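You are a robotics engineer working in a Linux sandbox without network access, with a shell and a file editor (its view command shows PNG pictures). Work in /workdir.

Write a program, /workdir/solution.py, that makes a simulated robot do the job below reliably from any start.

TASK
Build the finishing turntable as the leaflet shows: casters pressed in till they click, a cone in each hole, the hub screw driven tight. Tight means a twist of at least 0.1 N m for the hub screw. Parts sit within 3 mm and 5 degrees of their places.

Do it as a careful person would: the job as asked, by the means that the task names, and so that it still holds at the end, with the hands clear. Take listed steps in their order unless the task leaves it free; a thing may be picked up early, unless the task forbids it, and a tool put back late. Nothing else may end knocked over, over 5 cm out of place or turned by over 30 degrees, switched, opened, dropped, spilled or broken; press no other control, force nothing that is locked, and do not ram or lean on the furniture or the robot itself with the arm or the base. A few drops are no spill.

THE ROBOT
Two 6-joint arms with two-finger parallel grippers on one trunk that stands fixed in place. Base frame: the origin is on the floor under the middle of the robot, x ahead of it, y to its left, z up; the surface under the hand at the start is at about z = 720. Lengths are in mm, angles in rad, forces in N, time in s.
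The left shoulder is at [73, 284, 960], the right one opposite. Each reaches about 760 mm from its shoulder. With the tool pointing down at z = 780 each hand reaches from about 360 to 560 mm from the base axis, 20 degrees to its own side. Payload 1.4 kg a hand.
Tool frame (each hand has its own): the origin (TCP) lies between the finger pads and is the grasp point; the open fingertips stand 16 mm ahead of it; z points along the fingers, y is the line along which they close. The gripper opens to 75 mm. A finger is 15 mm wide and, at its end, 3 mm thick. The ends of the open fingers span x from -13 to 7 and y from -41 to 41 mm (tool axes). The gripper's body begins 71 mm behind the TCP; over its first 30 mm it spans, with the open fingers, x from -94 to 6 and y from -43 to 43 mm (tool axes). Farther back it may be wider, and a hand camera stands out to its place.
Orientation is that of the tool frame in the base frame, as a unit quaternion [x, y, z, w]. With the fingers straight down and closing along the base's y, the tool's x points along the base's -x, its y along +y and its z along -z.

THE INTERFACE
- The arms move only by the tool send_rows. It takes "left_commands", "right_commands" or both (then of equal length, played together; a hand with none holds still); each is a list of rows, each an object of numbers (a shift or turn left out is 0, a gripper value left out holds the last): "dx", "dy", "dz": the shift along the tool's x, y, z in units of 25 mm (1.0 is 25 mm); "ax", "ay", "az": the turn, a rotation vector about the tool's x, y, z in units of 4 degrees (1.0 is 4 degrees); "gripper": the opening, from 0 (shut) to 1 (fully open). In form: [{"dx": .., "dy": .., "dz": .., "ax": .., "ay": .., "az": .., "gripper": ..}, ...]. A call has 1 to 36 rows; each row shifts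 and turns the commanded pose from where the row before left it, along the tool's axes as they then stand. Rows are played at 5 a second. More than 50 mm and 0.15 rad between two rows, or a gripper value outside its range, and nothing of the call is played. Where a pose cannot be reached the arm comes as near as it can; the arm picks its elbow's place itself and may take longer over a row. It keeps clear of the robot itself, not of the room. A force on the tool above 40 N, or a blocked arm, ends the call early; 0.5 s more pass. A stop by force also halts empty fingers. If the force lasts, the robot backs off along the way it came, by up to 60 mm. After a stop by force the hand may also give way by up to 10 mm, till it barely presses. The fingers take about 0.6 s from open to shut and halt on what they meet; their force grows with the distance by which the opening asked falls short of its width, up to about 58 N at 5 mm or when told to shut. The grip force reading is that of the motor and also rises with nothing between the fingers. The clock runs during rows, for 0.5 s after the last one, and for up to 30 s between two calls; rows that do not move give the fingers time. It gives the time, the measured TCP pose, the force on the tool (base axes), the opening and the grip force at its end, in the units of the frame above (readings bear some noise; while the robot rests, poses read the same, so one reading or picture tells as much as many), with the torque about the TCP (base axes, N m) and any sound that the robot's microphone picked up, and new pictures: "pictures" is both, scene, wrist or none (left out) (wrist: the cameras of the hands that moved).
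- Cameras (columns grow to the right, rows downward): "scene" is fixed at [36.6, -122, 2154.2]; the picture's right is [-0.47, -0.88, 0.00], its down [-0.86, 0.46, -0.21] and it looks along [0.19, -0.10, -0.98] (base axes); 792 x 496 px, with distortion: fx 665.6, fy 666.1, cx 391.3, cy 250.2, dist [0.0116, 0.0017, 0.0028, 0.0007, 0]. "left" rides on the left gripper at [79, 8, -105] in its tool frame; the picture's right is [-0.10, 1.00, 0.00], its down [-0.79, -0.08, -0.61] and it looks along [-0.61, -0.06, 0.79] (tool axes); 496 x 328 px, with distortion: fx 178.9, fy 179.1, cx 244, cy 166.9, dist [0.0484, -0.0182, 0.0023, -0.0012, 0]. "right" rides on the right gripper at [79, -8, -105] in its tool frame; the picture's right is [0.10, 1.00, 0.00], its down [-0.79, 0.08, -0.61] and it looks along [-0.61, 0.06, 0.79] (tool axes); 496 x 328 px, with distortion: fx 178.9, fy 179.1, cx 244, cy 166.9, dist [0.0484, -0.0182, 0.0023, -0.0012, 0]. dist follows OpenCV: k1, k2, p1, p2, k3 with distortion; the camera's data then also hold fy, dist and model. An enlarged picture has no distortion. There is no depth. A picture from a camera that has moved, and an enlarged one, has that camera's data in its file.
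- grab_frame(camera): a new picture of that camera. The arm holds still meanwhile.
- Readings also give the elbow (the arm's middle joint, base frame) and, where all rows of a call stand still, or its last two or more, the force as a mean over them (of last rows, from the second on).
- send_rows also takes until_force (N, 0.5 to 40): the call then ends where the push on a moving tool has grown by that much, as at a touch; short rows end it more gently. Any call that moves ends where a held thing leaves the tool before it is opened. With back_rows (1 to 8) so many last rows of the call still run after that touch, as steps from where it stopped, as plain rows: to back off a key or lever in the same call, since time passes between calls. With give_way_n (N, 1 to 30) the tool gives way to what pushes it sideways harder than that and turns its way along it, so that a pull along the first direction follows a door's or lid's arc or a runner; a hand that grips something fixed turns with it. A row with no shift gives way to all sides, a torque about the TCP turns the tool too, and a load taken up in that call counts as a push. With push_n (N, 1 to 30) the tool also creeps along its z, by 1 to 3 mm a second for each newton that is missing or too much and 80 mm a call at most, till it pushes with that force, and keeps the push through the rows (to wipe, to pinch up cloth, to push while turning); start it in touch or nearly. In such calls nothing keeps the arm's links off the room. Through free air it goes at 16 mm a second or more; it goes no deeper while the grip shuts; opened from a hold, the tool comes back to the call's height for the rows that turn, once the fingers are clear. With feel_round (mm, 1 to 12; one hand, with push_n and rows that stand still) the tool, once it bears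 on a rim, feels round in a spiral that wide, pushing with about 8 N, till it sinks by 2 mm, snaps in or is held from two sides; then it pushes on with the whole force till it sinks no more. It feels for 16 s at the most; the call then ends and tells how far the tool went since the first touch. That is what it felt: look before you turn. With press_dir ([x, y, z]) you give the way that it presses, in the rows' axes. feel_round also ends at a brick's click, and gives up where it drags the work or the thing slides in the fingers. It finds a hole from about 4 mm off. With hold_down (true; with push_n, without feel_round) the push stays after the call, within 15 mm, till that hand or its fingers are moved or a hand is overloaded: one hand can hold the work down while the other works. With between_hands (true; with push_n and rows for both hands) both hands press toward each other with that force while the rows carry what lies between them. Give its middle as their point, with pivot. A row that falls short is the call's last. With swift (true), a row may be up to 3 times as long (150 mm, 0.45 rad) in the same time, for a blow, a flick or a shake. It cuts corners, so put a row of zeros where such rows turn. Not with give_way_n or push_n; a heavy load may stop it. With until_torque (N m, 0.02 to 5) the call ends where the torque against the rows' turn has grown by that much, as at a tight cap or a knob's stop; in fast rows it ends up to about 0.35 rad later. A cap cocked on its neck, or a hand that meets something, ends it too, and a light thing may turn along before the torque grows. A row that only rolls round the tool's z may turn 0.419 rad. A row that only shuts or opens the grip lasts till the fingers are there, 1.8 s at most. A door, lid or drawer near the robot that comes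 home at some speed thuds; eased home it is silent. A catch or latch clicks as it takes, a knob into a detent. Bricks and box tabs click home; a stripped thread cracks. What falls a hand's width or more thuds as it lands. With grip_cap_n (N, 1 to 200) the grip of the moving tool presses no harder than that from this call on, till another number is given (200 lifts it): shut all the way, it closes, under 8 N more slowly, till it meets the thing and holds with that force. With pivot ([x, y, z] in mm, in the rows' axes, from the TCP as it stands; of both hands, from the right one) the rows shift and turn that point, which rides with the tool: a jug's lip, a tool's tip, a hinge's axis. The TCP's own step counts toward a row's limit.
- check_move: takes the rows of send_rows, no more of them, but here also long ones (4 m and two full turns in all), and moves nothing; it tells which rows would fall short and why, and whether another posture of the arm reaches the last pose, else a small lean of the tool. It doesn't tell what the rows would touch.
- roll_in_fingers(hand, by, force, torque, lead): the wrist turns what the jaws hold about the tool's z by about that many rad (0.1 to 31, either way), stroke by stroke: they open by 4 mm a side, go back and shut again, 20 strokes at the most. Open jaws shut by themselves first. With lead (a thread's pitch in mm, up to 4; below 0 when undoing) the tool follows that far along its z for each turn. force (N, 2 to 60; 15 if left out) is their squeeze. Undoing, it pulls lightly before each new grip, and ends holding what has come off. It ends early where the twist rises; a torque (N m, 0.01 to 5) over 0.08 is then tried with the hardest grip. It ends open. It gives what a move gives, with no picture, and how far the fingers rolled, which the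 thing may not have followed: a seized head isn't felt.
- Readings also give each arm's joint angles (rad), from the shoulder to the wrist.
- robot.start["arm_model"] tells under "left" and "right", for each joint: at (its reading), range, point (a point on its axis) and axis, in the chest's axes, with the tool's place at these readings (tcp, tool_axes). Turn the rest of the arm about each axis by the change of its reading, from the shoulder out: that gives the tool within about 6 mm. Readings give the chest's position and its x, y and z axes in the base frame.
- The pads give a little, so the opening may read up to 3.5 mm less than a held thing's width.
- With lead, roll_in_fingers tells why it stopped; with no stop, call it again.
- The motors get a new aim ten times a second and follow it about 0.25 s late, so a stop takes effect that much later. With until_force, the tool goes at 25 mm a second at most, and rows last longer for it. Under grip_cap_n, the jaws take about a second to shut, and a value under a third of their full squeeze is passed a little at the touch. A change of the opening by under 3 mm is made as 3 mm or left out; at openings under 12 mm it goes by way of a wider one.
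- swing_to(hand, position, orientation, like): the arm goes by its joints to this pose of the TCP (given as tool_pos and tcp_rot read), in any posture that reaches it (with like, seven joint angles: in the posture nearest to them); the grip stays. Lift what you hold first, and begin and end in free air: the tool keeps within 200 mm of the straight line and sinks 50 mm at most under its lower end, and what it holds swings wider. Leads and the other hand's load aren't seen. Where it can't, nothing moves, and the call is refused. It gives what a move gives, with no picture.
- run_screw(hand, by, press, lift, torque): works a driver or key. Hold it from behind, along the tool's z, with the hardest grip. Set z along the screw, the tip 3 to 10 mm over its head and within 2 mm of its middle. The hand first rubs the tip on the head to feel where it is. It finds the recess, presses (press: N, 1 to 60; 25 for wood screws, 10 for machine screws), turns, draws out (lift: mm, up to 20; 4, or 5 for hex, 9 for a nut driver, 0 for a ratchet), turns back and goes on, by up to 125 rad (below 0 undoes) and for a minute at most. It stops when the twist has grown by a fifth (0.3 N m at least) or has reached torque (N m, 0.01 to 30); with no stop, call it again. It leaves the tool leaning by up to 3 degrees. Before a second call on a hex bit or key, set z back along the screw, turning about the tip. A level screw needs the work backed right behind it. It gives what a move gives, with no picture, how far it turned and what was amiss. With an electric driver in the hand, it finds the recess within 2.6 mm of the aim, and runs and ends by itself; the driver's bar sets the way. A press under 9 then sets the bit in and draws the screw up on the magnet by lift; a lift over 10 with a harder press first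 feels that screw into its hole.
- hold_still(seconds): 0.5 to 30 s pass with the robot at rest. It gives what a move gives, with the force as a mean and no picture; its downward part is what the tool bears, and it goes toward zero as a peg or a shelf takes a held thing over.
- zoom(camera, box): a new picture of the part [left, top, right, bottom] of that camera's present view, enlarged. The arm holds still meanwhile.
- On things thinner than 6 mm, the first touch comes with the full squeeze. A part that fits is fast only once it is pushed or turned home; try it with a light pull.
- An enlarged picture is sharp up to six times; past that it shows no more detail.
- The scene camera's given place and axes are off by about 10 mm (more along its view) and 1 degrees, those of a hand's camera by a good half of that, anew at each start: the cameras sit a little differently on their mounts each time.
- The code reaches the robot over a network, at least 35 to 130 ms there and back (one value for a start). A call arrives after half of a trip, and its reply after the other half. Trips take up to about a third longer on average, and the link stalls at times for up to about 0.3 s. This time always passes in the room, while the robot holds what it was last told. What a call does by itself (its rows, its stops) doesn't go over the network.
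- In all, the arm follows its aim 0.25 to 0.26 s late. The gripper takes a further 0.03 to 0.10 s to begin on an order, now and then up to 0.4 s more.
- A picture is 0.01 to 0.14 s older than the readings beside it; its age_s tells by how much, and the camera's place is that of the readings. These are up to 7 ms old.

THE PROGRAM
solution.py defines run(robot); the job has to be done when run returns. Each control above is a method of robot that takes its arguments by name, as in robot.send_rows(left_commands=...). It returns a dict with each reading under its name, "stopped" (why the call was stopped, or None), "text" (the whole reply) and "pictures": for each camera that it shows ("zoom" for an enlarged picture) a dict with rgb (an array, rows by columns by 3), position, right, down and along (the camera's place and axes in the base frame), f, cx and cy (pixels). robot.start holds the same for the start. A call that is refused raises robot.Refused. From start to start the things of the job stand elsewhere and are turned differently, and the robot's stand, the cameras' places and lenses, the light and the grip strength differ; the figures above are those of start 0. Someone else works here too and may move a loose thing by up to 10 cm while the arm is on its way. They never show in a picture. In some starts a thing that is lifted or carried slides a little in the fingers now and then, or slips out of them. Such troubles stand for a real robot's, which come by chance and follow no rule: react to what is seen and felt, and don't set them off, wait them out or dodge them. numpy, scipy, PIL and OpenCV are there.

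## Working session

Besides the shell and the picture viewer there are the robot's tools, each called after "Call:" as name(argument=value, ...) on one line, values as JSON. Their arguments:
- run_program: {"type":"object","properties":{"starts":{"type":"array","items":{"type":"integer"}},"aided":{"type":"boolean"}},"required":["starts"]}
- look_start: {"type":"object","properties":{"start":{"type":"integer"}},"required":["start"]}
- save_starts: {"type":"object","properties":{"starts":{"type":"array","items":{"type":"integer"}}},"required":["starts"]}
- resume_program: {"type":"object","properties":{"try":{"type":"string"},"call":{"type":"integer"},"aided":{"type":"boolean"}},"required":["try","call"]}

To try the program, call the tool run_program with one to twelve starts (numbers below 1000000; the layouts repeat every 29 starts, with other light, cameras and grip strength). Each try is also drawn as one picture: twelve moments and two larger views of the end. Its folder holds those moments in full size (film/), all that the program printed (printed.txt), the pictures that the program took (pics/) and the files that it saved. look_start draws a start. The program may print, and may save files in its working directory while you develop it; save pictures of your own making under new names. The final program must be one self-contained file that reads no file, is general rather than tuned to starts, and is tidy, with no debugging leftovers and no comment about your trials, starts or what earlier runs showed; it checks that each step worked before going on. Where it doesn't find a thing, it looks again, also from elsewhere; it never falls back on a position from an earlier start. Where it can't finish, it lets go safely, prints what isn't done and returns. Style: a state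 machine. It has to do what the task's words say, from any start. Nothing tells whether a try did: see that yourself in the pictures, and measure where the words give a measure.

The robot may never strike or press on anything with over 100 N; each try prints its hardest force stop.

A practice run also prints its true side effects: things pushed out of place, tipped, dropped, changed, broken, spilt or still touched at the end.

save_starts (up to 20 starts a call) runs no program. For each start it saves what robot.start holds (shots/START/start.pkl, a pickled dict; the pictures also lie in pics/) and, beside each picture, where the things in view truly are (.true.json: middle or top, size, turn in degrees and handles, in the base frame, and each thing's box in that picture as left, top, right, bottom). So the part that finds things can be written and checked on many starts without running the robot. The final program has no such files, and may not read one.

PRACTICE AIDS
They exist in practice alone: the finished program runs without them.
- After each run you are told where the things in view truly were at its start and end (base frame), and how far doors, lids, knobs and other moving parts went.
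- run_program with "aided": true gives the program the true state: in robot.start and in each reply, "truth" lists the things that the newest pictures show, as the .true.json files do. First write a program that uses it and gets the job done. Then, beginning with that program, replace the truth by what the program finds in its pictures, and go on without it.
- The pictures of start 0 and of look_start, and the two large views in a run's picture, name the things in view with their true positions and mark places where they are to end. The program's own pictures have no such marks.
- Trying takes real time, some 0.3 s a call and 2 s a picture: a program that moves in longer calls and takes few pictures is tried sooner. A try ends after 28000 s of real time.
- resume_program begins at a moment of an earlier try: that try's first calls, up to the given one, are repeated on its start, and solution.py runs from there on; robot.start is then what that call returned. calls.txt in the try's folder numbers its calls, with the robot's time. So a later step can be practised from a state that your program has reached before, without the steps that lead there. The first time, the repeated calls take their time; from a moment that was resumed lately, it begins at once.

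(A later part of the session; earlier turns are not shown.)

```bash
cd /workdir && cat src/a_* src/c_* src/d_*
```

```text
import copy

import cv2
import numpy as np
from scipy.spatial.transform import Rotation

cv2.setNumThreads(1)


# ---------------------------------------------------------------- poses (4 x 4, mm)

def turn(axis, angle):
    """Pose(s) turned about axis 0, 1 or 2."""
    angle = np.asarray(angle, float)
    T = np.tile(np.eye(4), angle.shape + (1, 1))
    i, j = (axis + 1) % 3, (axis + 2) % 3
    T[..., i, i] = T[..., j, j] = np.cos(angle)
    T[..., j, i] = np.sin(angle)
    T[..., i, j] = -T[..., j, i]
    return T


def shift(x=0.0, y=0.0, z=0.0):
    """Pose(s) shifted by x, y, z."""
    p = np.stack(np.broadcast_arrays(x, y, z), -1).astype(float)
    T = np.tile(np.eye(4), p.shape[:-1] + (1, 1))
    T[..., :3, 3] = p
    return T


def inverse(T):
    U = np.array(T)
    U[..., :3, :3] = np.swapaxes(T[..., :3, :3], -1, -2)
    U[..., :3, 3] = -(U[..., :3, :3] @ T[..., :3, 3:])[..., 0]
    return U


def carry(T, points):
    """Points (n x 3) taken through pose(s) T."""
    return points @ np.swapaxes(T[..., :3, :3], -1, -2) + T[..., None, :3, 3]


def place(T):
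    return T[..., :3, 3]


def placed(T, position):
    U = np.array(T)
    U[..., :3, 3] = position
    return U


def raised(T, height):
    return shift(z=height) @ T


def nudged(T, step):
    """T turned about its own origin by step[:3] and shifted by step[3:], in the outer axes."""
    U = np.array(T)
    U[:3, :3] = cv2.Rodrigues(np.array(step[:3], float))[0] @ T[:3, :3]
    U[:3, 3] += step[3:]
    return U


def step_between(A, B):
    """The step for which nudged(A, step) is B."""
    return np.r_[Rotation.from_matrix(B[:3, :3] @ A[:3, :3].T).as_rotvec(), place(B) - place(A)]


def length(v):
    return np.linalg.norm(v, axis=-1)


def unit(v):
    return v / np.maximum(length(v), 1e-9)[..., None]


def ring(radius, z, count, centre=(0.0, 0.0)):
    a = np.arange(count) * 2 * np.pi / count
    return np.c_[centre[0] + radius * np.cos(a), centre[1] + radius * np.sin(a), np.full(count, float(z))]


def grid(*axes):
    """All combinations of the values along the axes, one to a row."""
    return np.stack(np.meshgrid(*axes, indexing="ij"), -1).reshape(-1, len(axes))


def tilt_of(T):
    """Angle (degrees) between the pose's z and the vertical."""
    return np.degrees(np.arccos(np.clip(T[..., 2, 2], -1, 1)))


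def leaning(position, heading, tilt):
    """Pose whose z leans by tilt toward the compass heading (degrees); its y stays level."""
    return placed(turn(2, np.radians(heading)) @ turn(1, np.radians(tilt)), position)


FINGERS_DOWN = np.diag([-1.0, 1.0, -1.0, 1.0])


def hand_pose(position, yaw, pitch):
    """Tool pose whose fingers point down and, by pitch, toward the heading yaw (degrees)."""
    return leaning(position, yaw, -np.asarray(pitch)) @ FINGERS_DOWN


# ---------------------------------------------------------------- arm kinematics

SIDES = {"left": 1.0, "right": -1.0}
SHOULDER_OUT, UPPER_ARM, FOREARM, WRIST = 20.0, 264.0, (245.0, 60.0), 74.0
WRIST_TO_TCP = np.array([44.0, 0.0, 166.25])
JOINT_LOW = np.array([-2.583, -1.535, 0.50, -1.535, 0.035, -2.059])
JOINT_HIGH = np.array([3.019, 2.059, 3.054, 1.535, 3.106, 2.059])


def shoulder(side):
    return np.array([60.0, 300.0 * side, 960.0])


def joint_frames(side, q):
    """For joint angles (... x 6): a point on each joint's axis, the axes, and the tool pose."""
    q = np.asarray(q, float)
    links = ((shift(*shoulder(side)), 2, -side, 0.0), (shift(SHOULDER_OUT), 1, 1.0, 0.0),
             (shift(z=UPPER_ARM), 1, 1.0, np.pi / 2), (shift(FOREARM[0], 0, FOREARM[1]), 1, 1.0, np.pi / 2),
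             (shift(z=-WRIST), 0, side, np.pi / 2), (np.eye(4), 2, side, 0.0))
    T, points, axes = np.eye(4), [], []
    for k, (link, axis, sense, zero) in enumerate(links):
        T = T @ link @ turn(axis, sense * (q[..., k] - zero))
        points.append(place(T))
        axes.append(sense * T[..., :3, axis])
    return np.stack(points, -2), np.stack(axes, -2), T @ FINGERS_DOWN @ shift(*WRIST_TO_TCP)


def forward(side, q):
    return joint_frames(side, q)[2]


def joints_for(side, T):
    """Elbow-up joint angles for tool pose(s) T; an arm too short for it comes out straight."""
    wrist = place(T) - T[..., :3, :3] @ WRIST_TO_TCP - shoulder(side)
    swing = np.arctan2(wrist[..., 1], wrist[..., 0])
    M = turn(2, -swing) @ T @ FINGERS_DOWN
    pitch = np.arctan2(M[..., 0, 2], M[..., 2, 2])
    out = length(wrist[..., :2]) - SHOULDER_OUT + WRIST * np.sin(pitch)
    up = wrist[..., 2] + WRIST * np.cos(pitch)
    fore = np.hypot(*FOREARM)
    cosine = np.clip((out ** 2 + up ** 2 - UPPER_ARM ** 2 - fore ** 2) / (2 * UPPER_ARM * fore), -1, 1)
    bend = np.arccos(cosine)
    lift = np.arctan2(out, up) - np.arctan2(fore * np.sin(bend), UPPER_ARM + fore * cosine)
    elbow = bend + np.arctan2(FOREARM[1], FOREARM[0])
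    return np.stack([-side * swing, lift, elbow, pitch + np.pi - lift - elbow,
                     np.pi / 2 - side * np.arcsin(np.clip(M[..., 1, 2], -1, 1)),
                     side * np.arctan2(M[..., 1, 0], M[..., 1, 1])], -1)


def joint_room(q):
    """How far (rad) the joints are from their nearest end."""
    return np.minimum(q - JOINT_LOW, JOINT_HIGH - q).min(-1)
# ---------------------------------------------------------------- pictures and edge fitting

YELLOW, STEEL, BLACK, DARK, GREEN, RED, BROWN, BARE, WOOD = range(9)


def ramp(value, none, full):
    return np.clip((value - none) / (full - none), 0, 1)


def picture_pose(picture):
    axes = np.array([picture["right"], picture["down"], picture["along"]], float).T
    T = placed(np.eye(4), picture["position"])
    T[:3, :3] = Rotation.from_matrix(axes).as_matrix()
    return T


def sample(image, uv):
    """Bilinear samples of an image at pixel positions (... x 2)."""
    flat = np.asarray(uv, np.float32).reshape(-1, 2)
    count = len(flat)
    grid = np.zeros((-(-max(count, 1) // 1024) * 1024, 2), np.float32)
    grid[:count] = flat
    out = cv2.remap(image, grid.reshape(-1, 1024, 2), None, cv2.INTER_LINEAR, borderMode=cv2.BORDER_REPLICATE)
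    return out.reshape((-1,) + image.shape[2:])[:count].reshape(np.shape(uv)[:-1] + image.shape[2:])


class View:
    """One undistorted picture of a hand camera, with the arm's state when it was taken."""

    def __init__(self, picture, hand, q, play, opening):
        self.rgb = np.ascontiguousarray(picture["rgb"], np.uint8)
        self.focal, self.centre = float(picture["f"]), np.array([picture["cx"], picture["cy"]], float)
        self.size = np.array(self.rgb.shape[1::-1])
        self.hand, self.q, self.play, self.opening = hand, q, play, opening
        self.smooth = cv2.GaussianBlur(self.rgb.astype(np.float32), (0, 0), 0.7)
        self.clear = np.ones(self.rgb.shape[:2], np.uint8)
        self.pose = self.tool = None

    @property
    def eye(self):
        return place(self.pose)

    def project(self, points):
        local = (points - self.eye) @ self.pose[:3, :3]
        return local[..., :2] / np.maximum(local[..., 2:], 1.0) * self.focal + self.centre

    def scale(self, point):
        """Pixels per mm at a point."""
        return self.focal / np.maximum((point - self.eye) @ self.pose[:3, 2], 1.0)

    def rays(self, uv):
        flat = (np.asarray(uv, float) - self.centre) / self.focal
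        return unit(np.concatenate([flat, np.ones_like(flat[..., :1])], -1) @ self.pose[:3, :3].T)

    def at_height(self, uv, z):
        rays = self.rays(uv)
        return self.eye + rays * (z - self.eye[2]) / np.minimum(rays[..., 2:], -0.02)

    def open_at(self, uv, border=2):
        """Which pixel positions lie in the picture and are not hidden by the robot."""
        inside = ((uv > border) & (uv < self.size - 1 - border)).all(-1)
        column, row = np.moveaxis(np.clip(uv, 0, self.size - 1).astype(int), -1, 0)
        return inside & (self.clear[row, column] > 0)

    def paint(self, mask, hulls, value=1):
        """Fill the outlines of convex point sets into a mask."""
        for points in hulls:
            uv = np.clip(self.project(points), -5000, 5000)
            cv2.fillConvexPoly(mask, cv2.convexHull(np.round(uv * 8).astype(np.int32)), value, shift=3)
        return mask

    def colours(self, woods=()):
        """How far each pixel is of each colour of the kit. Woods are the outlines of wooden things,
        on which a grey must be purer to count."""
        red, green, blue = np.moveaxis(self.smooth, -1, 0)
        warmth = (red - blue) / (red + blue + 14)
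        limit = np.full(warmth.shape, 0.15, np.float32)
        for hulls in woods:
            inside = cv2.dilate(self.paint(self.blank(), hulls), np.ones((5, 5))) > 0
            if inside.sum() > 50:
                limit[inside] = np.clip(0.5 * np.median(warmth[inside]), 0.03, 0.15)
        grey = ramp(warmth - limit, 0.04, -0.04) * ramp((green - red) / (green + red + 14), 0.16, 0.10)
        brown = (warmth > 0.13) & (warmth < 0.62) & (green > 0.53 * red - 2) & (green < 0.88 * red)
        plain = brown & (warmth > 0.2) & (green < 0.8 * red)
        table = float(np.percentile(red[plain], 35)) if plain.sum() > 500 else 60.0
        yellow = ramp((green - blue) / (green + blue + 14), 0.36, 0.52) * ramp(green / (red + 1), 0.52, 0.62)
        maps = {YELLOW: yellow * ramp(green / (red + 1), 1.2, 1.05),
                STEEL: grey * ramp(green / table, 0.6, 1.2),
                BLACK: grey * ramp(green / table, 2.4, 1.5) * ramp(green / table, 0.08, 0.2),
                DARK: ramp(red / table, 1.0, 0.5),
                GREEN: ramp((green - red) / (green + red + 14), 0.12, 0.25) * ramp((green - blue) / (green + blue + 14), 0.08, 0.18),
                RED: (red > 2.8 * np.maximum(green, blue)) & (red > 0.9 * table + 10),
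                BROWN: brown & ((warmth < 0.5) | (red < 2.0 * table)),
                BARE: brown & (warmth > 0.17) & (green < 0.84 * red) & (red < 2.0 * table),
                WOOD: (warmth > 0.04) & (warmth < 0.55) & (green > 0.62 * red) & (red > 1.7 * table)}
        return np.dstack([maps[key] for key in sorted(maps)]).astype(np.float32)

    def alone(self):
        """The same picture in its camera's own frame, with nothing masked."""
        other = copy.copy(self)
        other.pose, other.clear = np.eye(4), np.ones_like(self.clear)
        return other

    def blank(self):
        return np.zeros(self.rgb.shape[:2], np.uint8)


class Edges:
    """Points on a shape's visible edges: place, tangent, outward direction, and whether
    the outside is brighter (+1), darker (-1) or either (0)."""

    def __init__(self, points, tangents, outward, contrast=0.0):
        self.points, self.tangents, self.outward = points, tangents, outward
        self.contrast = np.broadcast_to(np.asarray(contrast, float), len(points))

    def __getitem__(self, keep):
        return Edges(self.points[keep], self.tangents[keep], self.outward[keep], self.contrast[keep])

    @staticmethod
    def join(parts):
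        fields = ("points", "tangents", "outward", "contrast")
        return Edges(*(np.concatenate([getattr(part, name) for part in parts]) for name in fields))

    @staticmethod
    def circle(radius, z, count, centre=(0.0, 0.0), contrast=0.0):
        outward = ring(1.0, 0.0, count)
        return Edges(ring(radius, z, count, centre), outward[:, [1, 0, 2]] * [-1, 1, 0], outward, contrast)

    @staticmethod
    def line(a, b, outward, count, contrast=0.0):
        a, b = np.array(a, float), np.array(b, float)
        points = a + (b - a) * ((np.arange(count) + 0.5) / count)[:, None]
        return Edges(points, np.tile(unit(b - a), (count, 1)), np.tile(np.array(outward, float), (count, 1)), contrast)

    @staticmethod
    def box(low, high, eye, outline_only=False):
        """The edges of a box that are seen from the eye."""
        corners, parts = np.array([low, high], float), []
        for along, a, b in grid(range(3), range(2), range(2)):
            i, j = (along + 1) % 3, (along + 2) % 3
            ends, outward = corners.copy(), np.zeros(3)
            ends[:, [i, j]], outward[[i, j]] = (corners[a, i], corners[b, j]), (2 * a - 1, 2 * b - 1)
            faces = (outward * (eye - ends[0]) > 0).sum()
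            if faces == 1 or faces == 2 and not outline_only:
                parts.append(Edges.line(*ends, outward, int(length(ends[1] - ends[0]) / 5) + 1))
        return Edges.join(parts)

    def seen(self, view, T):
        """World points, their pixels and their outward normals in the picture."""
        world = carry(T, self.points)
        R = np.swapaxes(T[..., :3, :3], -1, -2)
        uv = view.project(world)
        along = unit(view.project(world + 0.1 * self.tangents @ R) - uv)
        normal = along[..., ::-1] * [1, -1]
        side = ((view.project(world + 0.1 * self.outward @ R) - uv) * normal).sum(-1)
        return world, uv, normal * np.where(side < 0, -1, 1)[..., None]


def edge_strength(inner, outer, contrast):
    """How much two neighbouring colours differ, relative to their brightness."""
    change = (outer - inner) / (outer + inner + 30.0)
    grey = change.mean(-1)
    tint = length(change - grey[..., None])
    return np.where(grey * contrast < 0, 0.15, 1.0) * np.sqrt(grey ** 2 + 1.5 * tint ** 2)


def find_edges(view, uv, normal, contrast, reach):
    """Search along the normals; gives the offset (px) and strength of the likeliest edge."""
    steps = np.arange(-np.ceil(reach) - 1.5, np.ceil(reach) + 1.6, 0.5)
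    colours = sample(view.smooth, uv[:, None] + normal[:, None] * steps[:, None])
    strength = edge_strength(colours[:, :-4], colours[:, 4:], contrast[:, None])
    slope = length(colours[:, 4:] - colours[:, :-4])
    offsets = steps[2:-2]
    peak = (slope[:, 1:-1] >= slope[:, :-2]) & (slope[:, 1:-1] >= slope[:, 2:])
    merit = peak * np.tanh(strength[:, 1:-1] / 0.15) * np.exp(-0.5 * (offsets[1:-1] / (0.7 * reach)) ** 2)
    best, rows = merit.argmax(1) + 1, np.arange(len(uv))
    before, at, after = slope[rows, best - 1], slope[rows, best], slope[rows, best + 1]
    fraction = np.clip(0.5 * (before - after) / np.minimum(before - 2 * at + after, -1e-6), -1, 1)
    return offsets[best] + 0.5 * fraction, strength[rows, best] * (merit.max(1) > 0)


def edge_score(edges, poses, view, gap_mm):
    """For each of many poses, how well the edges part different colours; hidden points count as fair."""
    world, uv, normal = edges.seen(view, poses)
    across = normal * np.maximum(gap_mm * view.scale(world), 1.0)[..., None]
    strength = edge_strength(sample(view.smooth, uv - across), sample(view.smooth, uv + across), edges.contrast)
    return np.where(view.open_at(uv), np.tanh(strength / 0.2), 0.3).mean(-1)


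class Fit:
    """A fitted pose, the information (6 x 6) that the pictures gave, the share of the shape's edge
    points that were in sight, their number to a view, and the share of them that met an edge."""

    def __init__(self, pose, information=np.zeros((6, 6)), in_sight=0.0, count=0, support=0.0):
        self.pose, self.information, self.in_sight, self.count, self.support = pose, information, in_sight, count, support
< truncated lines 353-418 >
...= np.array(holes, float).reshape(-1, 2), hole_radius
        self.turns = 6 if len(half) == 1 else 2
        if len(half) == 1:
            self.rim = ring(half[0], thickness, 40)
            self.outline = Edges.circle(half[0], thickness, 90, contrast=-1)
        else:
            self.rim = np.array([[a * half[0], b * half[1], thickness] for a, b in ((1, 1), (-1, 1), (-1, -1), (1, -1))])
            self.outline = Edges.join([Edges.line(a, b, unit((a + b) * [1, 1, 0]), 20, -1)
                                       for a, b in zip(self.rim, np.roll(self.rim, -1, 0))])
        self.all_edges = Edges.join([self.outline] + [Edges.circle(hole_radius, thickness, 16, hole, 1)
                                                      for hole in self.holes])
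        self.extent, self.middle = length(self.rim).max() + 10, np.array([[0, 0, thickness / 2]])
        self.spheres = np.c_[ring(half[0] - thickness / 2, thickness / 2, 36), np.full(36, thickness / 2)]

    def hole(self, index):
        return np.r_[self.holes[index], self.thickness]

    def turned_like(self, T, other):
        """Of the poses that look the same as T, the one nearest to the other."""
        poses = T @ turn(2, 2 * np.pi * np.arange(self.turns) / self.turns)
        return poses[(poses[:, :3, 0] @ other[:3, 0]).argmax()]

    def edges(self, view, T):
        return self.all_edges

    def hulls(self, T):
        pillars = [np.r_[ring(radius, self.thickness, 12, (x, y)), ring(radius, top, 12, (x, y))]
                   for x, y, radius, top in self.pillars]
        return [carry(T, points) for points in [np.r_[self.rim, self.rim * [1, 1, 0]]] + pillars]

    def emboss(self, ground, T):
        FINE.fill(ground, carry(T, self.rim), T[2, 3] + self.thickness)
        for hole in self.holes:
            FINE.fill(ground, carry(T, ring(self.hole_radius + 1.2, 0, 16, hole)), T[2, 3])
        for x, y, radius, top in self.pillars:
            FINE.fill(ground, carry(T, ring(radius - 1.2, 0, 16, (x, y))), T[2, 3] + top)

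    def distance(self, points):
        if len(self.half) == 1:
            nearest = pillar_distance(points, 0, 0, self.half[0], 0, self.thickness)
        else:
            nearest = box_distance(points, self.rim[2] * [1, 1, 0], self.rim[0])
        for x, y, radius, top in self.pillars:
            nearest = np.minimum(nearest, pillar_distance(points, x, y, radius, 0, top))
        return nearest


class Block(Plate):
    """A plate so thick that its sides show."""

    def edges(self, view, T):
        return Edges.box(self.rim[2] * [1, 1, 0], self.rim[0], carry(inverse(T), view.eye[None])[0], outline_only=True)


class Solid:
    """A turned part; its origin is the middle of its lower end.

    The profile is a closed outline of radius and height, anticlockwise. Rests are the tilts at
    which it lies still on a flat top. Metal shows its colour only where it mirrors the room above."""

    def __init__(self, name, profile, colour, rests, metal=False, bore=0.0):
        self.name, self.colour, self.rests, self.metal = name, colour, rests, metal
        self.profile = np.array(profile, float)
        self.radius, self.height = self.profile.max(0)
        self.extent = length(self.profile).max()
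        self.middle = np.array([[0, 0, self.height / 2]])
        self.stretches = [(a, b) for a, b in zip(self.profile, np.roll(self.profile, -1, 0)) if a[0] + b[0] > 0]
        corners = np.r_[self.profile, [[0, 0], [0, self.height]]]
        self.outer = cv2.convexHull(corners.astype(np.float32))[:, 0].astype(float)
        self.faces = unit((np.roll(self.outer, -1, 0) - self.outer)[:, ::-1] * [1, -1])
        self.hull = np.concatenate([ring(r, z, 16) for r, z in self.outer if r > 0] + [[[0, 0, self.height]]])
        self.section = cv2.fillPoly(np.zeros((int(self.height * 8) + 17, int(self.radius * 8) + 9), np.uint8),
                                    [np.round(self.profile * 8 + [0, 8]).astype(np.int32)], 1)
        self.section = cv2.erode(self.section, np.ones((3, 3), np.uint8))
        self.spheres = np.c_[self.hull[::2], np.zeros(len(self.hull[::2]))]
        self._spread_probes(bore)

    def _spread_probes(self, bore):
        """Points all over the surface, with normal, area and colour; a bore counts as a dark lid."""
        spacing = np.sqrt(self.radius * (self.radius + self.height)) / 5
        ends = [z for r, z in self.profile if r == bore]
        skins = [(a, b, self.colour) for a, b in self.stretches if max(a[0], b[0]) > bore]
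        if bore:
            skins += [(np.array([0, min(ends)]), np.array([bore, min(ends)]), DARK),
                      (np.array([bore, max(ends)]), np.array([0, max(ends)]), DARK)]
        probes = []
        for a, b, colour in skins:
            out, up = unit(b - a)[::-1] * [1, -1]
            count = int(np.ceil(length(b - a) / spacing))
            for r, z in a + (b - a) * ((np.arange(count) + 0.5) / count)[:, None]:
                around = max(int(2 * np.pi * r / spacing), 4)
                area = 2 * np.pi * r * length(b - a) / count / around
                probes.append(np.c_[ring(r, z, around), ring(out, up, around), np.tile([area, colour], (around, 1))])
        probes = np.concatenate(probes)
        self.points, self.normals, self.areas = probes[:, :3], probes[:, 3:6], probes[:, 6]
        self.colours = probes[:, 7].astype(int)
        self.skin = np.concatenate([self.points[self.colours != DARK]] + [ring(r, z, 16) for r, z in self.profile])
        self.bulk = (self.areas @ self.points / self.areas.sum())[None]
        directions = leaning(np.zeros(3), *grid(np.arange(0, 360, 15), np.arange(0, 181, 5)).T)[:, None, :3, 2]
        self.unhidden = ~self.hides(self.points + 0.3 * self.normals, directions).reshape(24, 37, -1)

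    def hides(self, points, directions):
        """Whether the part itself lies in the way from points on it along directions."""
        hidden = False
        for step in np.geomspace(0.6, 2 * self.extent, 22):
            way = points + step * directions
            row = np.clip(np.round(way[..., 2] * 8 + 8).astype(int), 0, self.section.shape[0] - 1)
            column = np.minimum(np.round(np.hypot(way[..., 0], way[..., 1]) * 8).astype(int), self.section.shape[1] - 1)
            hidden = hidden | (self.section[row, column] > 0)
        return hidden

    def areas_seen(self, eyes):
        """The probes' areas, or zero where the part hides them from the eyes (in its own axes)."""
        toward = unit(eyes - self.middle)
        heading, tilt = np.degrees([np.arctan2(toward[:, 1], toward[:, 0]), np.arccos(np.clip(toward[:, 2], -1, 1))])
        return self.areas * self.unhidden[np.rint(heading / 15).astype(int) % 24, np.rint(tilt / 5).astype(int)]

    def edges(self, view, T):
        eye = carry(inverse(T), view.eye[None])[0]
        parts = [Edges.circle(r, z, int(np.clip(3 * r, 12, 40))) for r, z in self.profile if r > 2]
        for a, b in self.stretches:
            out, up = unit(b - a)[::-1] * [1, -1]
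            cosine = (a[0] - (eye[2] - a[1]) * up / max(out, 0.01)) / max(length(eye[:2]), 1e-6)
            if out > 0.2 and length(b - a) > 1.5 and abs(cosine) < 1:
                for side in (-1, 1):
                    around = turn(2, np.arctan2(eye[1], eye[0]) + side * np.arccos(cosine))
                    start, end, normal = carry(around, np.array([(a[0], 0, a[1]), (b[0], 0, b[1]), (out, 0, up)]))
                    parts.append(Edges.line(start, end, normal, int(length(b - a) / 1.6) + 1))
        edges = Edges.join(parts)
        return edges[~self.hides(edges.points, unit(eye - edges.points))]

    def hulls(self, T):
        return [carry(T, self.hull)]

    def distance(self, points):
        flat = np.stack([length(points[..., :2]), points[..., 2]], -1)
        sides = self.faces[:, 0] > -0.5
        return (flat @ self.faces[sides].T - (self.faces * self.outer).sum(1)[sides]).max(-1)


class Rod(Solid):
    """A turned part that is told by its lengthwise edges alone."""

    def edges(self, view, T):
        edges = super().edges(view, T)
        return edges[abs(edges.tangents[:, 2]) > 0.9]


class Driver:
    """The electric driver; its origin is the tip of its bit, and its grip pads face along y."""

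    name = "driver"
    BODY = np.array([[-20.0, -19.7, 114.0], [20.0, 19.7, 244.0]])
    BAR = np.array([[-28.0, -4.0, 98.0], [20.0, 4.0, 106.0]])
    SHAFT_RADIUS, COLLAR, REST = 3.4, (14.0, 87.0), TABLE + 6
    extent, middle = 245.0, np.array([[0, 0, 120.0]])
    spheres = np.r_[grid([0], [0], np.arange(3.4, 87, 8), [SHAFT_RADIUS]), grid([0], [0], [110, 140, 170, 200, 225], [29])]

    def edges(self, view, T):
        eye = carry(inverse(T), view.eye[None])[0]
        body = Edges.box(*self.BODY, eye, outline_only=True)
        body.points[:, :2] *= 1 - 0.05 * abs(np.sin(2 * np.arctan2(eye[1], eye[0])))
        bar = Edges.box(self.BAR[0], self.BAR[1] * [-0.8, 1, 1], eye, outline_only=True)
        return Edges.join([body[body.points[:, 2] < 235], bar[bar.points[:, 0] < -16.1]])

    def emboss(self, ground, T):
        FINE.fill(ground, carry(T, ring(self.COLLAR[0], 0, 12)), T[2, 3] + self.BODY[1, 2])

    def hulls(self, T):
        collar = np.r_[ring(self.COLLAR[0], self.COLLAR[1], 12), ring(self.COLLAR[0], self.BODY[0, 2], 12)]
        shaft = np.r_[ring(self.SHAFT_RADIUS, 0, 8), ring(self.SHAFT_RADIUS, self.COLLAR[1], 8)]
        return [carry(T, points) for points in (grid(*self.BODY.T), grid(*self.BAR.T), collar, shaft)]

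    def distance(self, points):
        return np.minimum.reduce([box_distance(points, *self.BODY), box_distance(points, *self.BAR),
                                  pillar_distance(points, 0, 0, self.COLLAR[0], 0, self.BODY[0, 2])])


class Fingers:
    """The gripper in its tool frame. Each section of a finger is z, least x, greatest x, thickness."""

    TIP = 16.0
    SECTIONS = np.array([[16, -7.5, 5.5, 3], [-11, -26, 6.5, 7], [-35, -47, 7.5, 17], [-52, -94, 8, 23], [-71, -94, 9, 27]])
    BODY = np.array([[x, y, z] for x in (-97, 8) for y in (-66, 66) for z in (-71, -100)], float)
    INNER_EDGE = ((3.5, 16.0), (-5.8, 16.0), (-19.0, -1.5), (-29.0, -13.0))
    OUTER_EDGE = ((2.3, 14.0), (6.3, -10.0), (13.4, -28.0))

    def edges(self, view, T):
        parts = []
        for side in (-1, 1):
            face = side * view.opening / 2
            ridge = [(6.5, face + side * thickness, z) for thickness, z in self.OUTER_EDGE]
            parts += [Edges.line(a, b, (0, side, 0), 10) for a, b in zip(ridge, ridge[1:])]
            parts.append(Edges.line((5, face + 0.4 * side, self.TIP), (5, face + 1.8 * side, self.TIP), (1, 0, 1), 4))
            if view.opening / 2 > side * carry(inverse(T), view.eye[None])[0, 1] + 6:
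                inner = [(x, face, z) for x, z in self.INNER_EDGE]
                parts += [Edges.line(a, b, (0, -side, 0), 7) for a, b in zip(inner, inner[1:])]
        return Edges.join(parts)

    def spheres(self, opening):
        """The whole hand as rows of x, y, z and radius."""
        balls = []
        for z in (14.5, 10.5, 6.5, 2, -3, -8, -14, -21, -30, -42, -58):
            low, high, thickness = (np.interp(-z, -self.SECTIONS[:, 0], self.SECTIONS[:, k]) for k in (1, 2, 3))
            across = np.linspace(low + thickness / 2, high - thickness / 2, 4)
            balls.append(grid(across, np.array([-0.5, 0.5]) * (opening + thickness), [z], [thickness / 2]))
        return np.concatenate(balls + [grid([-82, -57, -32, -7], [-50, -25, 0, 25, 50], [-86], [16]),
                                       grid([-44], [0], [-120, -155, -190], [40]),
                                       grid([10, 35, 60], [0], [-125], [15]), [[86, 0, -114, 26]]])

    def hulls(self, T, opening, margin=1.0):
        pieces = [self.BODY]
        for side in (-1, 1):
            corners = [[[x, side * (opening / 2 + y), z + margin] for x in (low - margin, high + margin)
                        for y in (-margin, thickness + margin)] for z, low, high, thickness in self.SECTIONS]
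            pieces += [np.array(a + b) for a, b in zip(corners, corners[1:])]
        return [carry(T, piece) for piece in pieces]


class Balls:
    """Spheres given as rows of x, y, z and radius."""

    def __init__(self, spheres):
        self.spheres, self.middle = spheres, spheres[:, :3].mean(0)[None]
        self.extent = (length(spheres[:, :3] - self.middle) + spheres[:, 3]).max()

    def distance(self, points):
        return np.minimum.reduce([length(points - ball[:3]) - ball[3] for ball in self.spheres])


FINGERS, DRIVER = Fingers(), Driver()
BASE = Plate("base", (86, 86), 21, ring(64, 0, 6)[:, :2], 8.0, [(0, 0, 6, 67)])
PLATTER = Plate("platter", (92,), 12, ring(70, 0, 6)[:, :2], 4.0, [(0, 0, 22, 28)])
CASTER_TRAY = Plate("caster tray", (48, 78), 18, grid([-27, 27], [-54, 0, 54]), 8.7, [(0, y, 4.5, 19) for y in (-71, 71)])
CONE_TRAY = Plate("cone tray", (53, 88), 18, grid([-30, 30], [-60, 0, 60]), 4.7, [(0, y, 4.5, 19) for y in (-81, 81)])
HUB_TRAY = Plate("hub tray", (28, 85), 18, [(0, -60)], 3.5, [(0, 56, 5.5, 30), (0, -78, 4.5, 19), (0, 78, 4.5, 19)])
BLOCK = Block("driver block", (35, 52.5), 70, [(0, 0)], 4.5)

CONE = Solid("cone", [(0, 0), (2.9, 0), (3.9, 1), (3.9, 8), (14, 8), (14, 17.8), (1, 45.6), (0, 46)], YELLOW, (0, 38, 115))
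CASTER = Solid("caster", [(0, 0), (6.7, 0), (7.9, 1.2), (7.9, 10), (11, 10), (11, 19), (10, 20), (6.2, 20), (4.5, 22.4),
                          (2, 23.7), (0, 24)], STEEL, (0, 72), metal=True)
SLEEVE = Solid("sleeve", [(7.2, 0), (9, 0), (10, 1), (10, 45), (9, 46), (7.2, 46), (6.2, 45), (6.2, 1)],
               YELLOW, (0, 90), metal=True, bore=6.2)
WASHER = Solid("washer", [(3.3, 3.6), (10.2, 3.6), (10.2, 0.8), (11, 0), (17, 0), (17, 8), (16, 9), (4.1, 9), (3.3, 8.2)],
               BLACK, (0, 90, 180), bore=3.3)
SCREW = Solid("screw", [(0, 0), (2.9, 0), (2.9, 16), (5.4, 16), (5.4, 18.5), (4, 20), (0, 20)], STEEL, (81, 180), metal=True)
HEAD = Solid("screw head", [(0, 13), (2.9, 13), *SCREW.profile[2:]], STEEL, ())
BIT = Solid("bit", [(0, 0), (0.8, 0), (2.8, 8.5), (2.8, 24.5), (3.4, 25), (3.4, 86), (8.5, 86), (14.3, 94), (14.3, 113), (0, 113)], STEEL, ())
SHAFT = Rod("shaft", BIT.profile, STEEL, ())


def handled(shape, width, grips, stages, weight):
    """Tell how a part is handled: its width (mm) between the fingers, the heights on its axis at which they
    take it, the tilts at which it may be set down on the table, and its weight (N)."""
    shape.width, shape.grips, shape.stages, shape.weight = width, grips, stages, weight


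handled(CONE, 28, [15], (0, 40, 46, 115), 0.1)
handled(CASTER, 22, [17], (0, 72), 0.3)
handled(SLEEVE, 20, [36], (0, 90), 0.7)
handled(WASHER, 34, [6, 3], (0, 12, 90, 95, 180), 0.1)
handled(SCREW, 10.8, [17.5], (81,), 0.05)
handled(PLATTER, 44, [19.5], (0,), 2.0)
DRIVER.weight = 4.3
KIT = {CASTER: 6, SLEEVE: 1, CONE: 6, WASHER: 1, SCREW: 1}
```

```bash
cd /workdir && sed -n 185,239p src/c_view.py; sed -n 1,25p src/d_shapes.py; cat src/e_* src/f_*
```

```text
    across = normal * np.maximum(gap_mm * view.scale(world), 1.0)[..., None]
    strength = edge_strength(sample(view.smooth, uv - across), sample(view.smooth, uv + across), edges.contrast)
    return np.where(view.open_at(uv), np.tanh(strength / 0.2), 0.3).mean(-1)


class Fit:
    """A fitted pose, the information (6 x 6) that the pictures gave, the share of the shape's edge
    points that were in sight, their number to a view, and the share of them that met an edge."""

    def __init__(self, pose, information=np.zeros((6, 6)), in_sight=0.0, count=0, support=0.0):
        self.pose, self.information, self.in_sight, self.count, self.support = pose, information, in_sight, count, support


def spread_matrix(degrees, mm, axes=None):
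    """Inverse covariance of a pose step with the given spreads, along the given axes."""
    weights = np.diag(1 / np.r_[np.radians(np.broadcast_to(degrees, 3)), np.broadcast_to(mm, 3)] ** 2)
    frame = np.kron(np.eye(2), np.eye(3) if axes is None else axes)
    return frame @ weights @ frame.T


def fit_pose(shape, start, views, prior, reaches=(3.0, 2.0, 1.2, 0.8), anchor=None):
    """Fit a shape's edges in the views, searching as far as the reaches (mm) in turn.
    The prior is an inverse covariance about the anchor pose (or the start)."""
    T, anchor = start, start if anchor is None else anchor
    for reach_mm in reaches:
        rows, gaps, weights, widths, shares = [], [], [], [], []
        for view in views:
            edges = shape.edges(view, T)
            world, uv, normal = edges.seen(view, T)
            keep = view.open_at(uv)
            shares.append(keep.mean())
            if keep.sum() < 5:
                continue
            world, uv, normal = world[keep], uv[keep], normal[keep]
            scale = view.scale(world)
            reach = float(np.clip(reach_mm * np.median(scale), 1.5, 30))
            gap, strength = find_edges(view, uv, normal, edges.contrast[keep], reach)
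            lateral = np.c_[normal, -(normal * (uv - view.centre)).sum(1) / view.focal]
            push = lateral @ view.pose[:3, :3].T * scale[:, None]
            noise = np.hypot(0.5, 0.15 * scale)
            rows.append(np.c_[np.cross(world - place(T), push), push] / noise[:, None])
            gaps.append(gap / noise)
            weights.append(np.tanh(strength / 0.07) ** 2)
            widths.append(np.maximum(0.35 * reach / noise, 1.0))
        if not rows:
            return Fit(T)
        J, gap, weight, width = (np.concatenate(v) for v in (rows, gaps, weights, widths))
        step, pull = np.zeros(6), step_between(T, anchor)
        for slack in (2.0, 1.4, 1.0, 1.0):
            trust = 0.3 * weight / (1 + ((gap - J @ step) / (width * slack)) ** 2) ** 2
            information = J.T @ (J * trust[:, None])
            step = np.linalg.solve(information + prior, J.T @ (trust * gap) + prior @ pull)
        T = nudged(T, step)
    support = float(np.mean(weight * np.exp(-0.5 * ((gap - J @ step) / 1.3) ** 2)))
    return Fit(T, information, max(shares), len(gap) / len(rows), support)
# ---------------------------------------------------------------- shapes of the kit and the hand

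TABLE = 720.0


def box_distance(points, low, high):
    outside = np.maximum(np.asarray(low) - points, points - np.asarray(high))
    return length(np.maximum(outside, 0)) + np.minimum(outside.max(-1), 0)


def pillar_distance(points, x, y, radius, low, high):
    flat = np.stack([np.hypot(points[..., 0] - x, points[..., 1] - y), points[..., 2]], -1)
    return box_distance(flat, (-1e3, low), (radius, high))


class Plate:
    """A flat wooden part with holes; its origin is the middle of its underside.
    Pillars and screw heads on it are given as x, y, radius and height of the top."""

    def __init__(self, name, half, thickness, holes, hole_radius, pillars=()):
        self.name, self.half, self.thickness, self.pillars = name, half, thickness, pillars
        self.holes, self.hole_radius = np.array(holes, float).reshape(-1, 2), hole_radius
        self.turns = 6 if len(half) == 1 else 2
        if len(half) == 1:
            self.rim = ring(half[0], thickness, 40)
# ---------------------------------------------------------------- calibration of the arms

def gravity_torques(points, axes, tool):
    """Torque (N m) of the links' weight about each joint."""
    hand = points[..., 4, :] + 70 * tool[..., :3, 2]
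    middles = [(points[..., k, :] + points[..., k + 1, :]) / 2 for k in (1, 2, 3)] + [points[..., 4, :], hand]
    torques = np.zeros(points.shape[:-1])
    for last, (middle, mass) in enumerate(zip(middles, (1.47, 0.98, 0.47, 0.4, 0.6)), 2):
        moment = np.cross(middle[..., None, :] - points[..., :last, :], [0, 0, -9.81e-3 * mass])
        torques[..., :last] += (moment * axes[..., :last, :]).sum(-1)
    return torques


class Calibration:
    """Where the hands and their cameras truly are, learnt from pictures of the wooden plates.

    Per arm: joint offsets, sag under gravity, gear play, the stand's tilt and shift, and the
    camera's turn and shift on its mount. Each resting place of a plate is solved for as well."""

    MEAN = np.r_[np.zeros(6), 0, .0007, .001, .01, .015, 0, -.003, -.002, -.0005, -.001, -.001, -.001,
                 0, -.01, 0, np.zeros(9)]
    SPREAD = np.r_[.012, .012, .012, .06, .03, .05, 1e-6, .001, .002, .007, .012, 1e-6, np.full(6, .0008),
                   .007, .006, 1e-6, 12, 6, 8, np.full(3, .008), np.full(3, 8.0)]
    SIZE = len(MEAN)
    JOINT_NOISE = 0.0007

    def __init__(self, mounts):
        self.nominal = mounts
        self.values = {hand: self.MEAN.copy() for hand in SIDES}
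        self.fingers = {}
        self.spots, self.sightings, self.latest = [], [], {}

    def mount(self, hand):
        return nudged(self.nominal[hand], self.values[hand][24:])

    def tool_in_camera(self, hand):
        T = inverse(self.mount(hand))
        return placed(T, self.fingers.get(hand, place(T)))

    def find_fingers(self, hand, views):
        """Measure where the fingers are in front of their camera; tells whether their edges were found."""
        views = [view.alone() for view in views]
        start = inverse(self.mount(hand))
        across = np.arange(-14, 14.1, 1.4)
        offsets = grid(across, across, [0.0]) + np.arange(-28, 28.1, 4)[:, None, None] * unit(place(start))
        poses = shift(*offsets.reshape(-1, 3).T) @ start
        scores = sum(edge_score(FINGERS.edges(view, start), poses, view, 1.2) for view in views)
        fit = fit_pose(FINGERS, poses[scores.argmax()], views, spread_matrix(0.3, 8), (2.0, 1.2, 0.8, 0.5), start)
        if fit.support > 0.55:
            self.fingers[hand] = place(fit.pose)
        return fit.support > 0.55

    def frames(self, hand, q, play):
        value, side = self.values[hand], SIDES[hand]
        torques = gravity_torques(*joint_frames(side, q))
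        points, axes, flange = joint_frames(side, q + value[:6] + value[6:12] * torques + value[12:18] * play)
        stand = nudged(shift(*shoulder(side)), value[18:24]) @ shift(*-shoulder(side))
        return carry(stand, points), axes @ stand[:3, :3].T, stand @ flange, torques

    def camera(self, hand, q, play):
        return self.frames(hand, q, play)[2] @ self.mount(hand)

    def tool(self, hand, q, play=0.0):
        return self.camera(hand, q, play) @ self.tool_in_camera(hand)

    def joints(self, hand, T, rounds=4):
        """The joint readings at which the tool truly has the pose(s) T."""
        side = SIDES[hand]
        q = joints_for(side, T)
        for _ in range(rounds):
            q = joints_for(side, T @ inverse(self.tool(hand, q)) @ forward(side, q))
        return q

    def slack(self, hand):
        """How much farther the joints must be read to have moved, owing to their play."""
        return -self.values[hand][12:18]

    def locate(self, view):
        view.pose = self.camera(view.hand, view.q, view.play)
        view.tool = view.pose @ self.tool_in_camera(view.hand)
        margin = 1.0 if view.hand in self.fingers else 4.0
        view.clear = 1 - view.paint(view.blank(), FINGERS.hulls(view.tool, view.opening, margin))

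    def add(self, view, plate, fit):
        """Note a sighting of a plate that lies on the table."""
        if plate not in self.latest:
            self.latest[plate] = len(self.spots)
            self.spots.append(fit.pose)
        spot = self.spots[self.latest[plate]]
        pose, frame = plate.turned_like(fit.pose, spot), np.kron(np.eye(2), view.pose[:3, :3])
        if length(step_between(spot, pose)[:3]) < 0.8:
            self.sightings.append([view.hand, view.q, view.play, self.latest[plate], inverse(view.pose) @ pose,
                                   frame.T @ fit.information @ frame])

    def split_moved(self):
        """Give a plate a new resting place if its sightings jump at some time; tells whether one did."""
        for plate, spot in self.latest.items():
            own = [s for s in self.sightings if s[3] == spot]
            poses = np.array([self.camera(*s[:3]) @ s[4] for s in own])
            jumps = length(np.diff(place(poses), axis=0))
            if len(own) > 1 and jumps.max() > 14:
                self.latest[plate] = len(self.spots)
                self.spots.append(poses[-1])
                for sighting in own[jumps.argmax() + 1:]:
                    sighting[3] = self.latest[plate]
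                return True
        return False

    def _arm_equations(self, hand, start):
        sightings = [s for s in self.sightings if s[0] == hand]
        if not sightings:
            return
        plays = np.array([s[2] for s in sightings])
        frames = zip(*self.frames(hand, np.array([s[1] for s in sightings]), plays))
        mount = self.mount(hand)
        for (_, _, play, spot, seen, information), (points, axes, flange, torques) in zip(sightings, frames):
            camera = flange @ mount
            implied = camera @ seen

            def turning(about, through):
                return np.c_[about, np.cross(about, place(implied) - through)].T

            def moving(along):
                return np.r_[np.zeros((3, 3)), along]

            joints, R = turning(axes, points), flange[:3, :3]
            J = np.c_[joints, joints * torques, joints * play, turning(np.eye(3), points[0]), moving(np.eye(3)),
                      turning(R.T, place(camera)), moving(R), -np.eye(6)]
            frame = np.kron(np.eye(2), camera[:3, :3])
            information = frame @ information @ frame.T
            noise = self.JOINT_NOISE ** 2 * joints @ joints.T + np.diag([1e-6] * 3 + [0.04] * 3)
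            weight = information @ np.linalg.inv(np.eye(6) + noise @ information)
            gap = step_between(self.spots[spot], implied)
            yield np.r_[start:start + self.SIZE, 2 * self.SIZE + 6 * spot + np.arange(6)], J, weight, gap

    def solve(self):
        count = 2 * self.SIZE + 6 * len(self.spots)
        for strictness in (0, 0, 0.01, 0.1, 1, 1):
            H, g = np.zeros((count, count)), np.zeros(count)

            def add(columns, J, weight, gap):
                H[np.ix_(columns, columns)] += J.T @ weight @ J
                g[columns] -= J.T @ weight @ gap

            for start, hand in zip((0, self.SIZE), SIDES):
                own = start + np.arange(self.SIZE)
                add(own, np.eye(self.SIZE), np.diag(self.SPREAD ** -2), self.values[hand] - self.MEAN)
                if hand in self.fingers:
                    tcp = carry(self.mount(hand), self.fingers[hand][None])[0]
                    J = np.c_[np.cross(np.eye(3), tcp - place(self.mount(hand))).T, np.eye(3)]
                    add(own[24:], J, np.eye(3) / 0.8 ** 2, tcp)
                for columns, J, weight, gap in self._arm_equations(hand, start):
                    add(columns, J, weight / (1 + gap @ weight @ gap / 15 * strictness), gap)
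            for spot, pose in enumerate(self.spots):
                gap = np.r_[np.cross([0, 0, 1], pose[:3, 2]), 0, 0, pose[2, 3] - TABLE]
                add(2 * self.SIZE + 6 * spot + np.arange(6), np.eye(6), spread_matrix((0.03, 0.03, 90), (300, 300, 0.1)), gap)
            step = np.linalg.solve(H, g)
            for start, hand in zip((0, self.SIZE), SIDES):
                self.values[hand] += step[start:start + self.SIZE]
            self.spots = [nudged(pose, s) for pose, s in zip(self.spots, step[2 * self.SIZE:].reshape(-1, 6))]
        if self.split_moved():
            self.solve()
# ---------------------------------------------------------------- finding the wooden plates

def find_holes(view, height):
    """Dark round spots in wood, as rows of x, y and radius on a level plane."""
    red = view.smooth[..., 0]
    size = int(np.clip(26 * view.scale(view.at_height(view.size / 2, height)), 25, 121)) | 1
    around = cv2.morphologyEx(red, cv2.MORPH_CLOSE, np.ones((size, size), np.uint8))
    dark = ((red < 0.66 * around) & (around > 50) & (view.clear > 0)).astype(np.uint8)
    holes = []
    for contour in cv2.findContours(dark, cv2.RETR_LIST, cv2.CHAIN_APPROX_NONE)[0]:
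        if not 8 <= len(contour) <= 4 * size:
            continue
        rim = view.at_height(contour[:, 0], height)[:, :2]
        middle = (rim.min(0) + rim.max(0)) / 2
        radii = length(rim - middle)
        radius = radii.mean() + 0.5 / view.scale(np.r_[middle, height])
        if 2.5 < radius < 11.5 and radii.std() < 0.22 * radius:
            holes.append(np.r_[middle, radius])
    return np.array(holes).reshape(-1, 3)


def match_holes(plate, holes, least):
    """Ways to lay a plate's hole pattern on found holes: (pattern indices, found holes, heading, middle)."""
    found = holes[abs(holes[:, 2] / plate.hole_radius - 1) < 0.3]
    if not least <= len(found) <= 40:
        return []
    spots, pattern = found[:, 0] + 1j * found[:, 1], plate.holes[:, 0] + 1j * plate.holes[:, 1]
    i, j = np.triu_indices(len(spots), 1)
    a, b = np.nonzero(~np.eye(len(pattern), dtype=bool))
    factor = (spots[j] - spots[i])[:, None] / (pattern[b] - pattern[a])
    middle = spots[i][:, None] - factor * pattern[a]
    fits = abs(abs(factor) - 1) < 0.14
    factor, middle = factor[fits], middle[fits]
    gaps = abs((middle[:, None] + factor[:, None] * pattern)[..., None] - spots)
    near = gaps.min(2) < 7.0
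    matches = []
    for k in np.argsort(-(near * (1 - gaps.min(2) / 30)).sum(1)):
        if near[k].sum() < least or len(matches) == 3:
            break
        if all(abs(middle[k] - other[3]) > 20 for other in matches):
            matches.append((np.nonzero(near[k])[0], found[gaps[k].argmin(1)[near[k]]], np.angle(factor[k]), middle[k]))
    return matches


def find_plate(plate, view, holes, height, spread=(4.0, 15.0)):
    """The best fit of a plate whose underside is at about the given height, or None."""
    best = None
    prior = spread_matrix((spread[0], spread[0], 60), (100, 100, spread[1]))
    for indices, found, heading, middle in match_holes(plate, holes, 4):
        pixels = view.project(np.c_[found[:, :2], np.full(len(found), height + plate.thickness)])
        level = T = leaning([middle.real, middle.imag, height], np.degrees(heading), 0)
        points = np.array([plate.hole(index) for index in indices])
        for _ in range(4):
            gap = (pixels - view.project(carry(T, points))).ravel()
            J = np.array([(view.project(carry(nudged(T, 1e-4 * e), points)) - pixels).ravel() + gap
                          for e in np.eye(6)]).T / 1e-4
            T = nudged(T, np.linalg.solve(J.T @ J + prior, J.T @ gap + prior @ step_between(T, level)))
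        square = len(plate.half) == 2 and plate.half[0] == plate.half[1]
        for angle in (0, 60, 120) if square else (0,):
            start = T @ turn(2, np.radians(angle))
            fit = fit_pose(plate, start, [view], prior, (2.5, 1.5, 1.0), level @ turn(2, np.radians(angle)))
            if fit.in_sight > 0.45 and fit.support > 0.55 and (best is None or fit.support > best.support):
                best = fit
    return best


LEVEL = spread_matrix((0.05, 0.05, 30), (30, 30, 0.1))


def find_board(plate, views, taken):
    """The pose of an oblong plate on the table, told by its outline alone, or None.
    Taken are the cells of the coarse raster that other plates cover."""
    seen, bare = from_above(views, TABLE + plate.thickness, BARE)
    wooden = np.where((seen > 0.05) & ~taken, 1 - 2 * bare, 0).astype(np.float32)
    span = COARSE.cell * np.arange(-32, 33)
    trials = []
    for heading in range(0, 180, 5):
        local = abs(carry(turn(2, -np.radians(heading)), grid(span, span, [0]))[:, :2]) - plate.half
        depth = local.max(1).reshape(len(span), -1)
        inside, around = depth < -2, (depth > 4) & (depth < 20)
        match = cv2.filter2D(wooden, -1, (inside / inside.sum() - around / around.sum()).astype(np.float32))
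        cell = np.unravel_index(match.argmax(), match.shape)
        trials.append((match.max(), leaning([*(COARSE.LOW + COARSE.cell * np.array(cell)), TABLE], heading, 0)))
    match, start = max(trials, key=lambda trial: trial[0])
    fits = [fit_pose(plate, start @ turn(2, angle), views, LEVEL, (8.0, 4.0, 2.0, 1.2)) for angle in (0, np.pi)]
    best = max(fits, key=lambda fit: fit.support)
    return best.pose if match > 0.7 and best.support > 0.35 else None


def find_driver(views):
    """The poses of the driver's block and of the driver standing in it, or None."""
    bars = []
    for view in views:
        maps = view.colours()
        beside_green = cv2.dilate((maps[..., GREEN] > 0.7).astype(np.uint8), disc(view.focal / 18))
        rows, columns = np.nonzero(maps[..., RED] * beside_green * view.clear)
        if len(rows) > 3:
            bars.append((view, view.at_height([np.median(columns), np.median(rows)], DRIVER.REST + DRIVER.BAR[:, 2].mean())))
    if not bars:
        return None
    views, bar = [view for view, _ in bars], np.median([point for _, point in bars], axis=0)
    across = np.arange(-45, 46, 3.0)
    spots = grid(bar[0] + across, bar[1] + across, [TABLE], range(0, 180, 10))
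    poses = leaning(spots[:, :3], spots[:, 3], 0)
    scores = np.zeros(len(poses))
    for heading in range(0, 180, 10):
        some = spots[:, 3] == heading
        scores[some] = sum(edge_score(BLOCK.edges(view, placed(poses[some][0], bar * [1, 1, 0] + [0, 0, TABLE])), poses[some], view, 3.0)
                           for view in views)
    block = fit_pose(BLOCK, poses[scores.argmax()], views, LEVEL, (5.0, 3.0, 1.5, 1.0))
    away = place(block.pose) - bar
    start = leaning([*place(block.pose)[:2], DRIVER.REST], np.degrees(np.arctan2(away[1], away[0])), 0)
    driver = fit_pose(DRIVER, start, views, spread_matrix((0.5, 0.5, 10), 0.5))
    return (block.pose, driver.pose) if block.support > 0.35 else None
```

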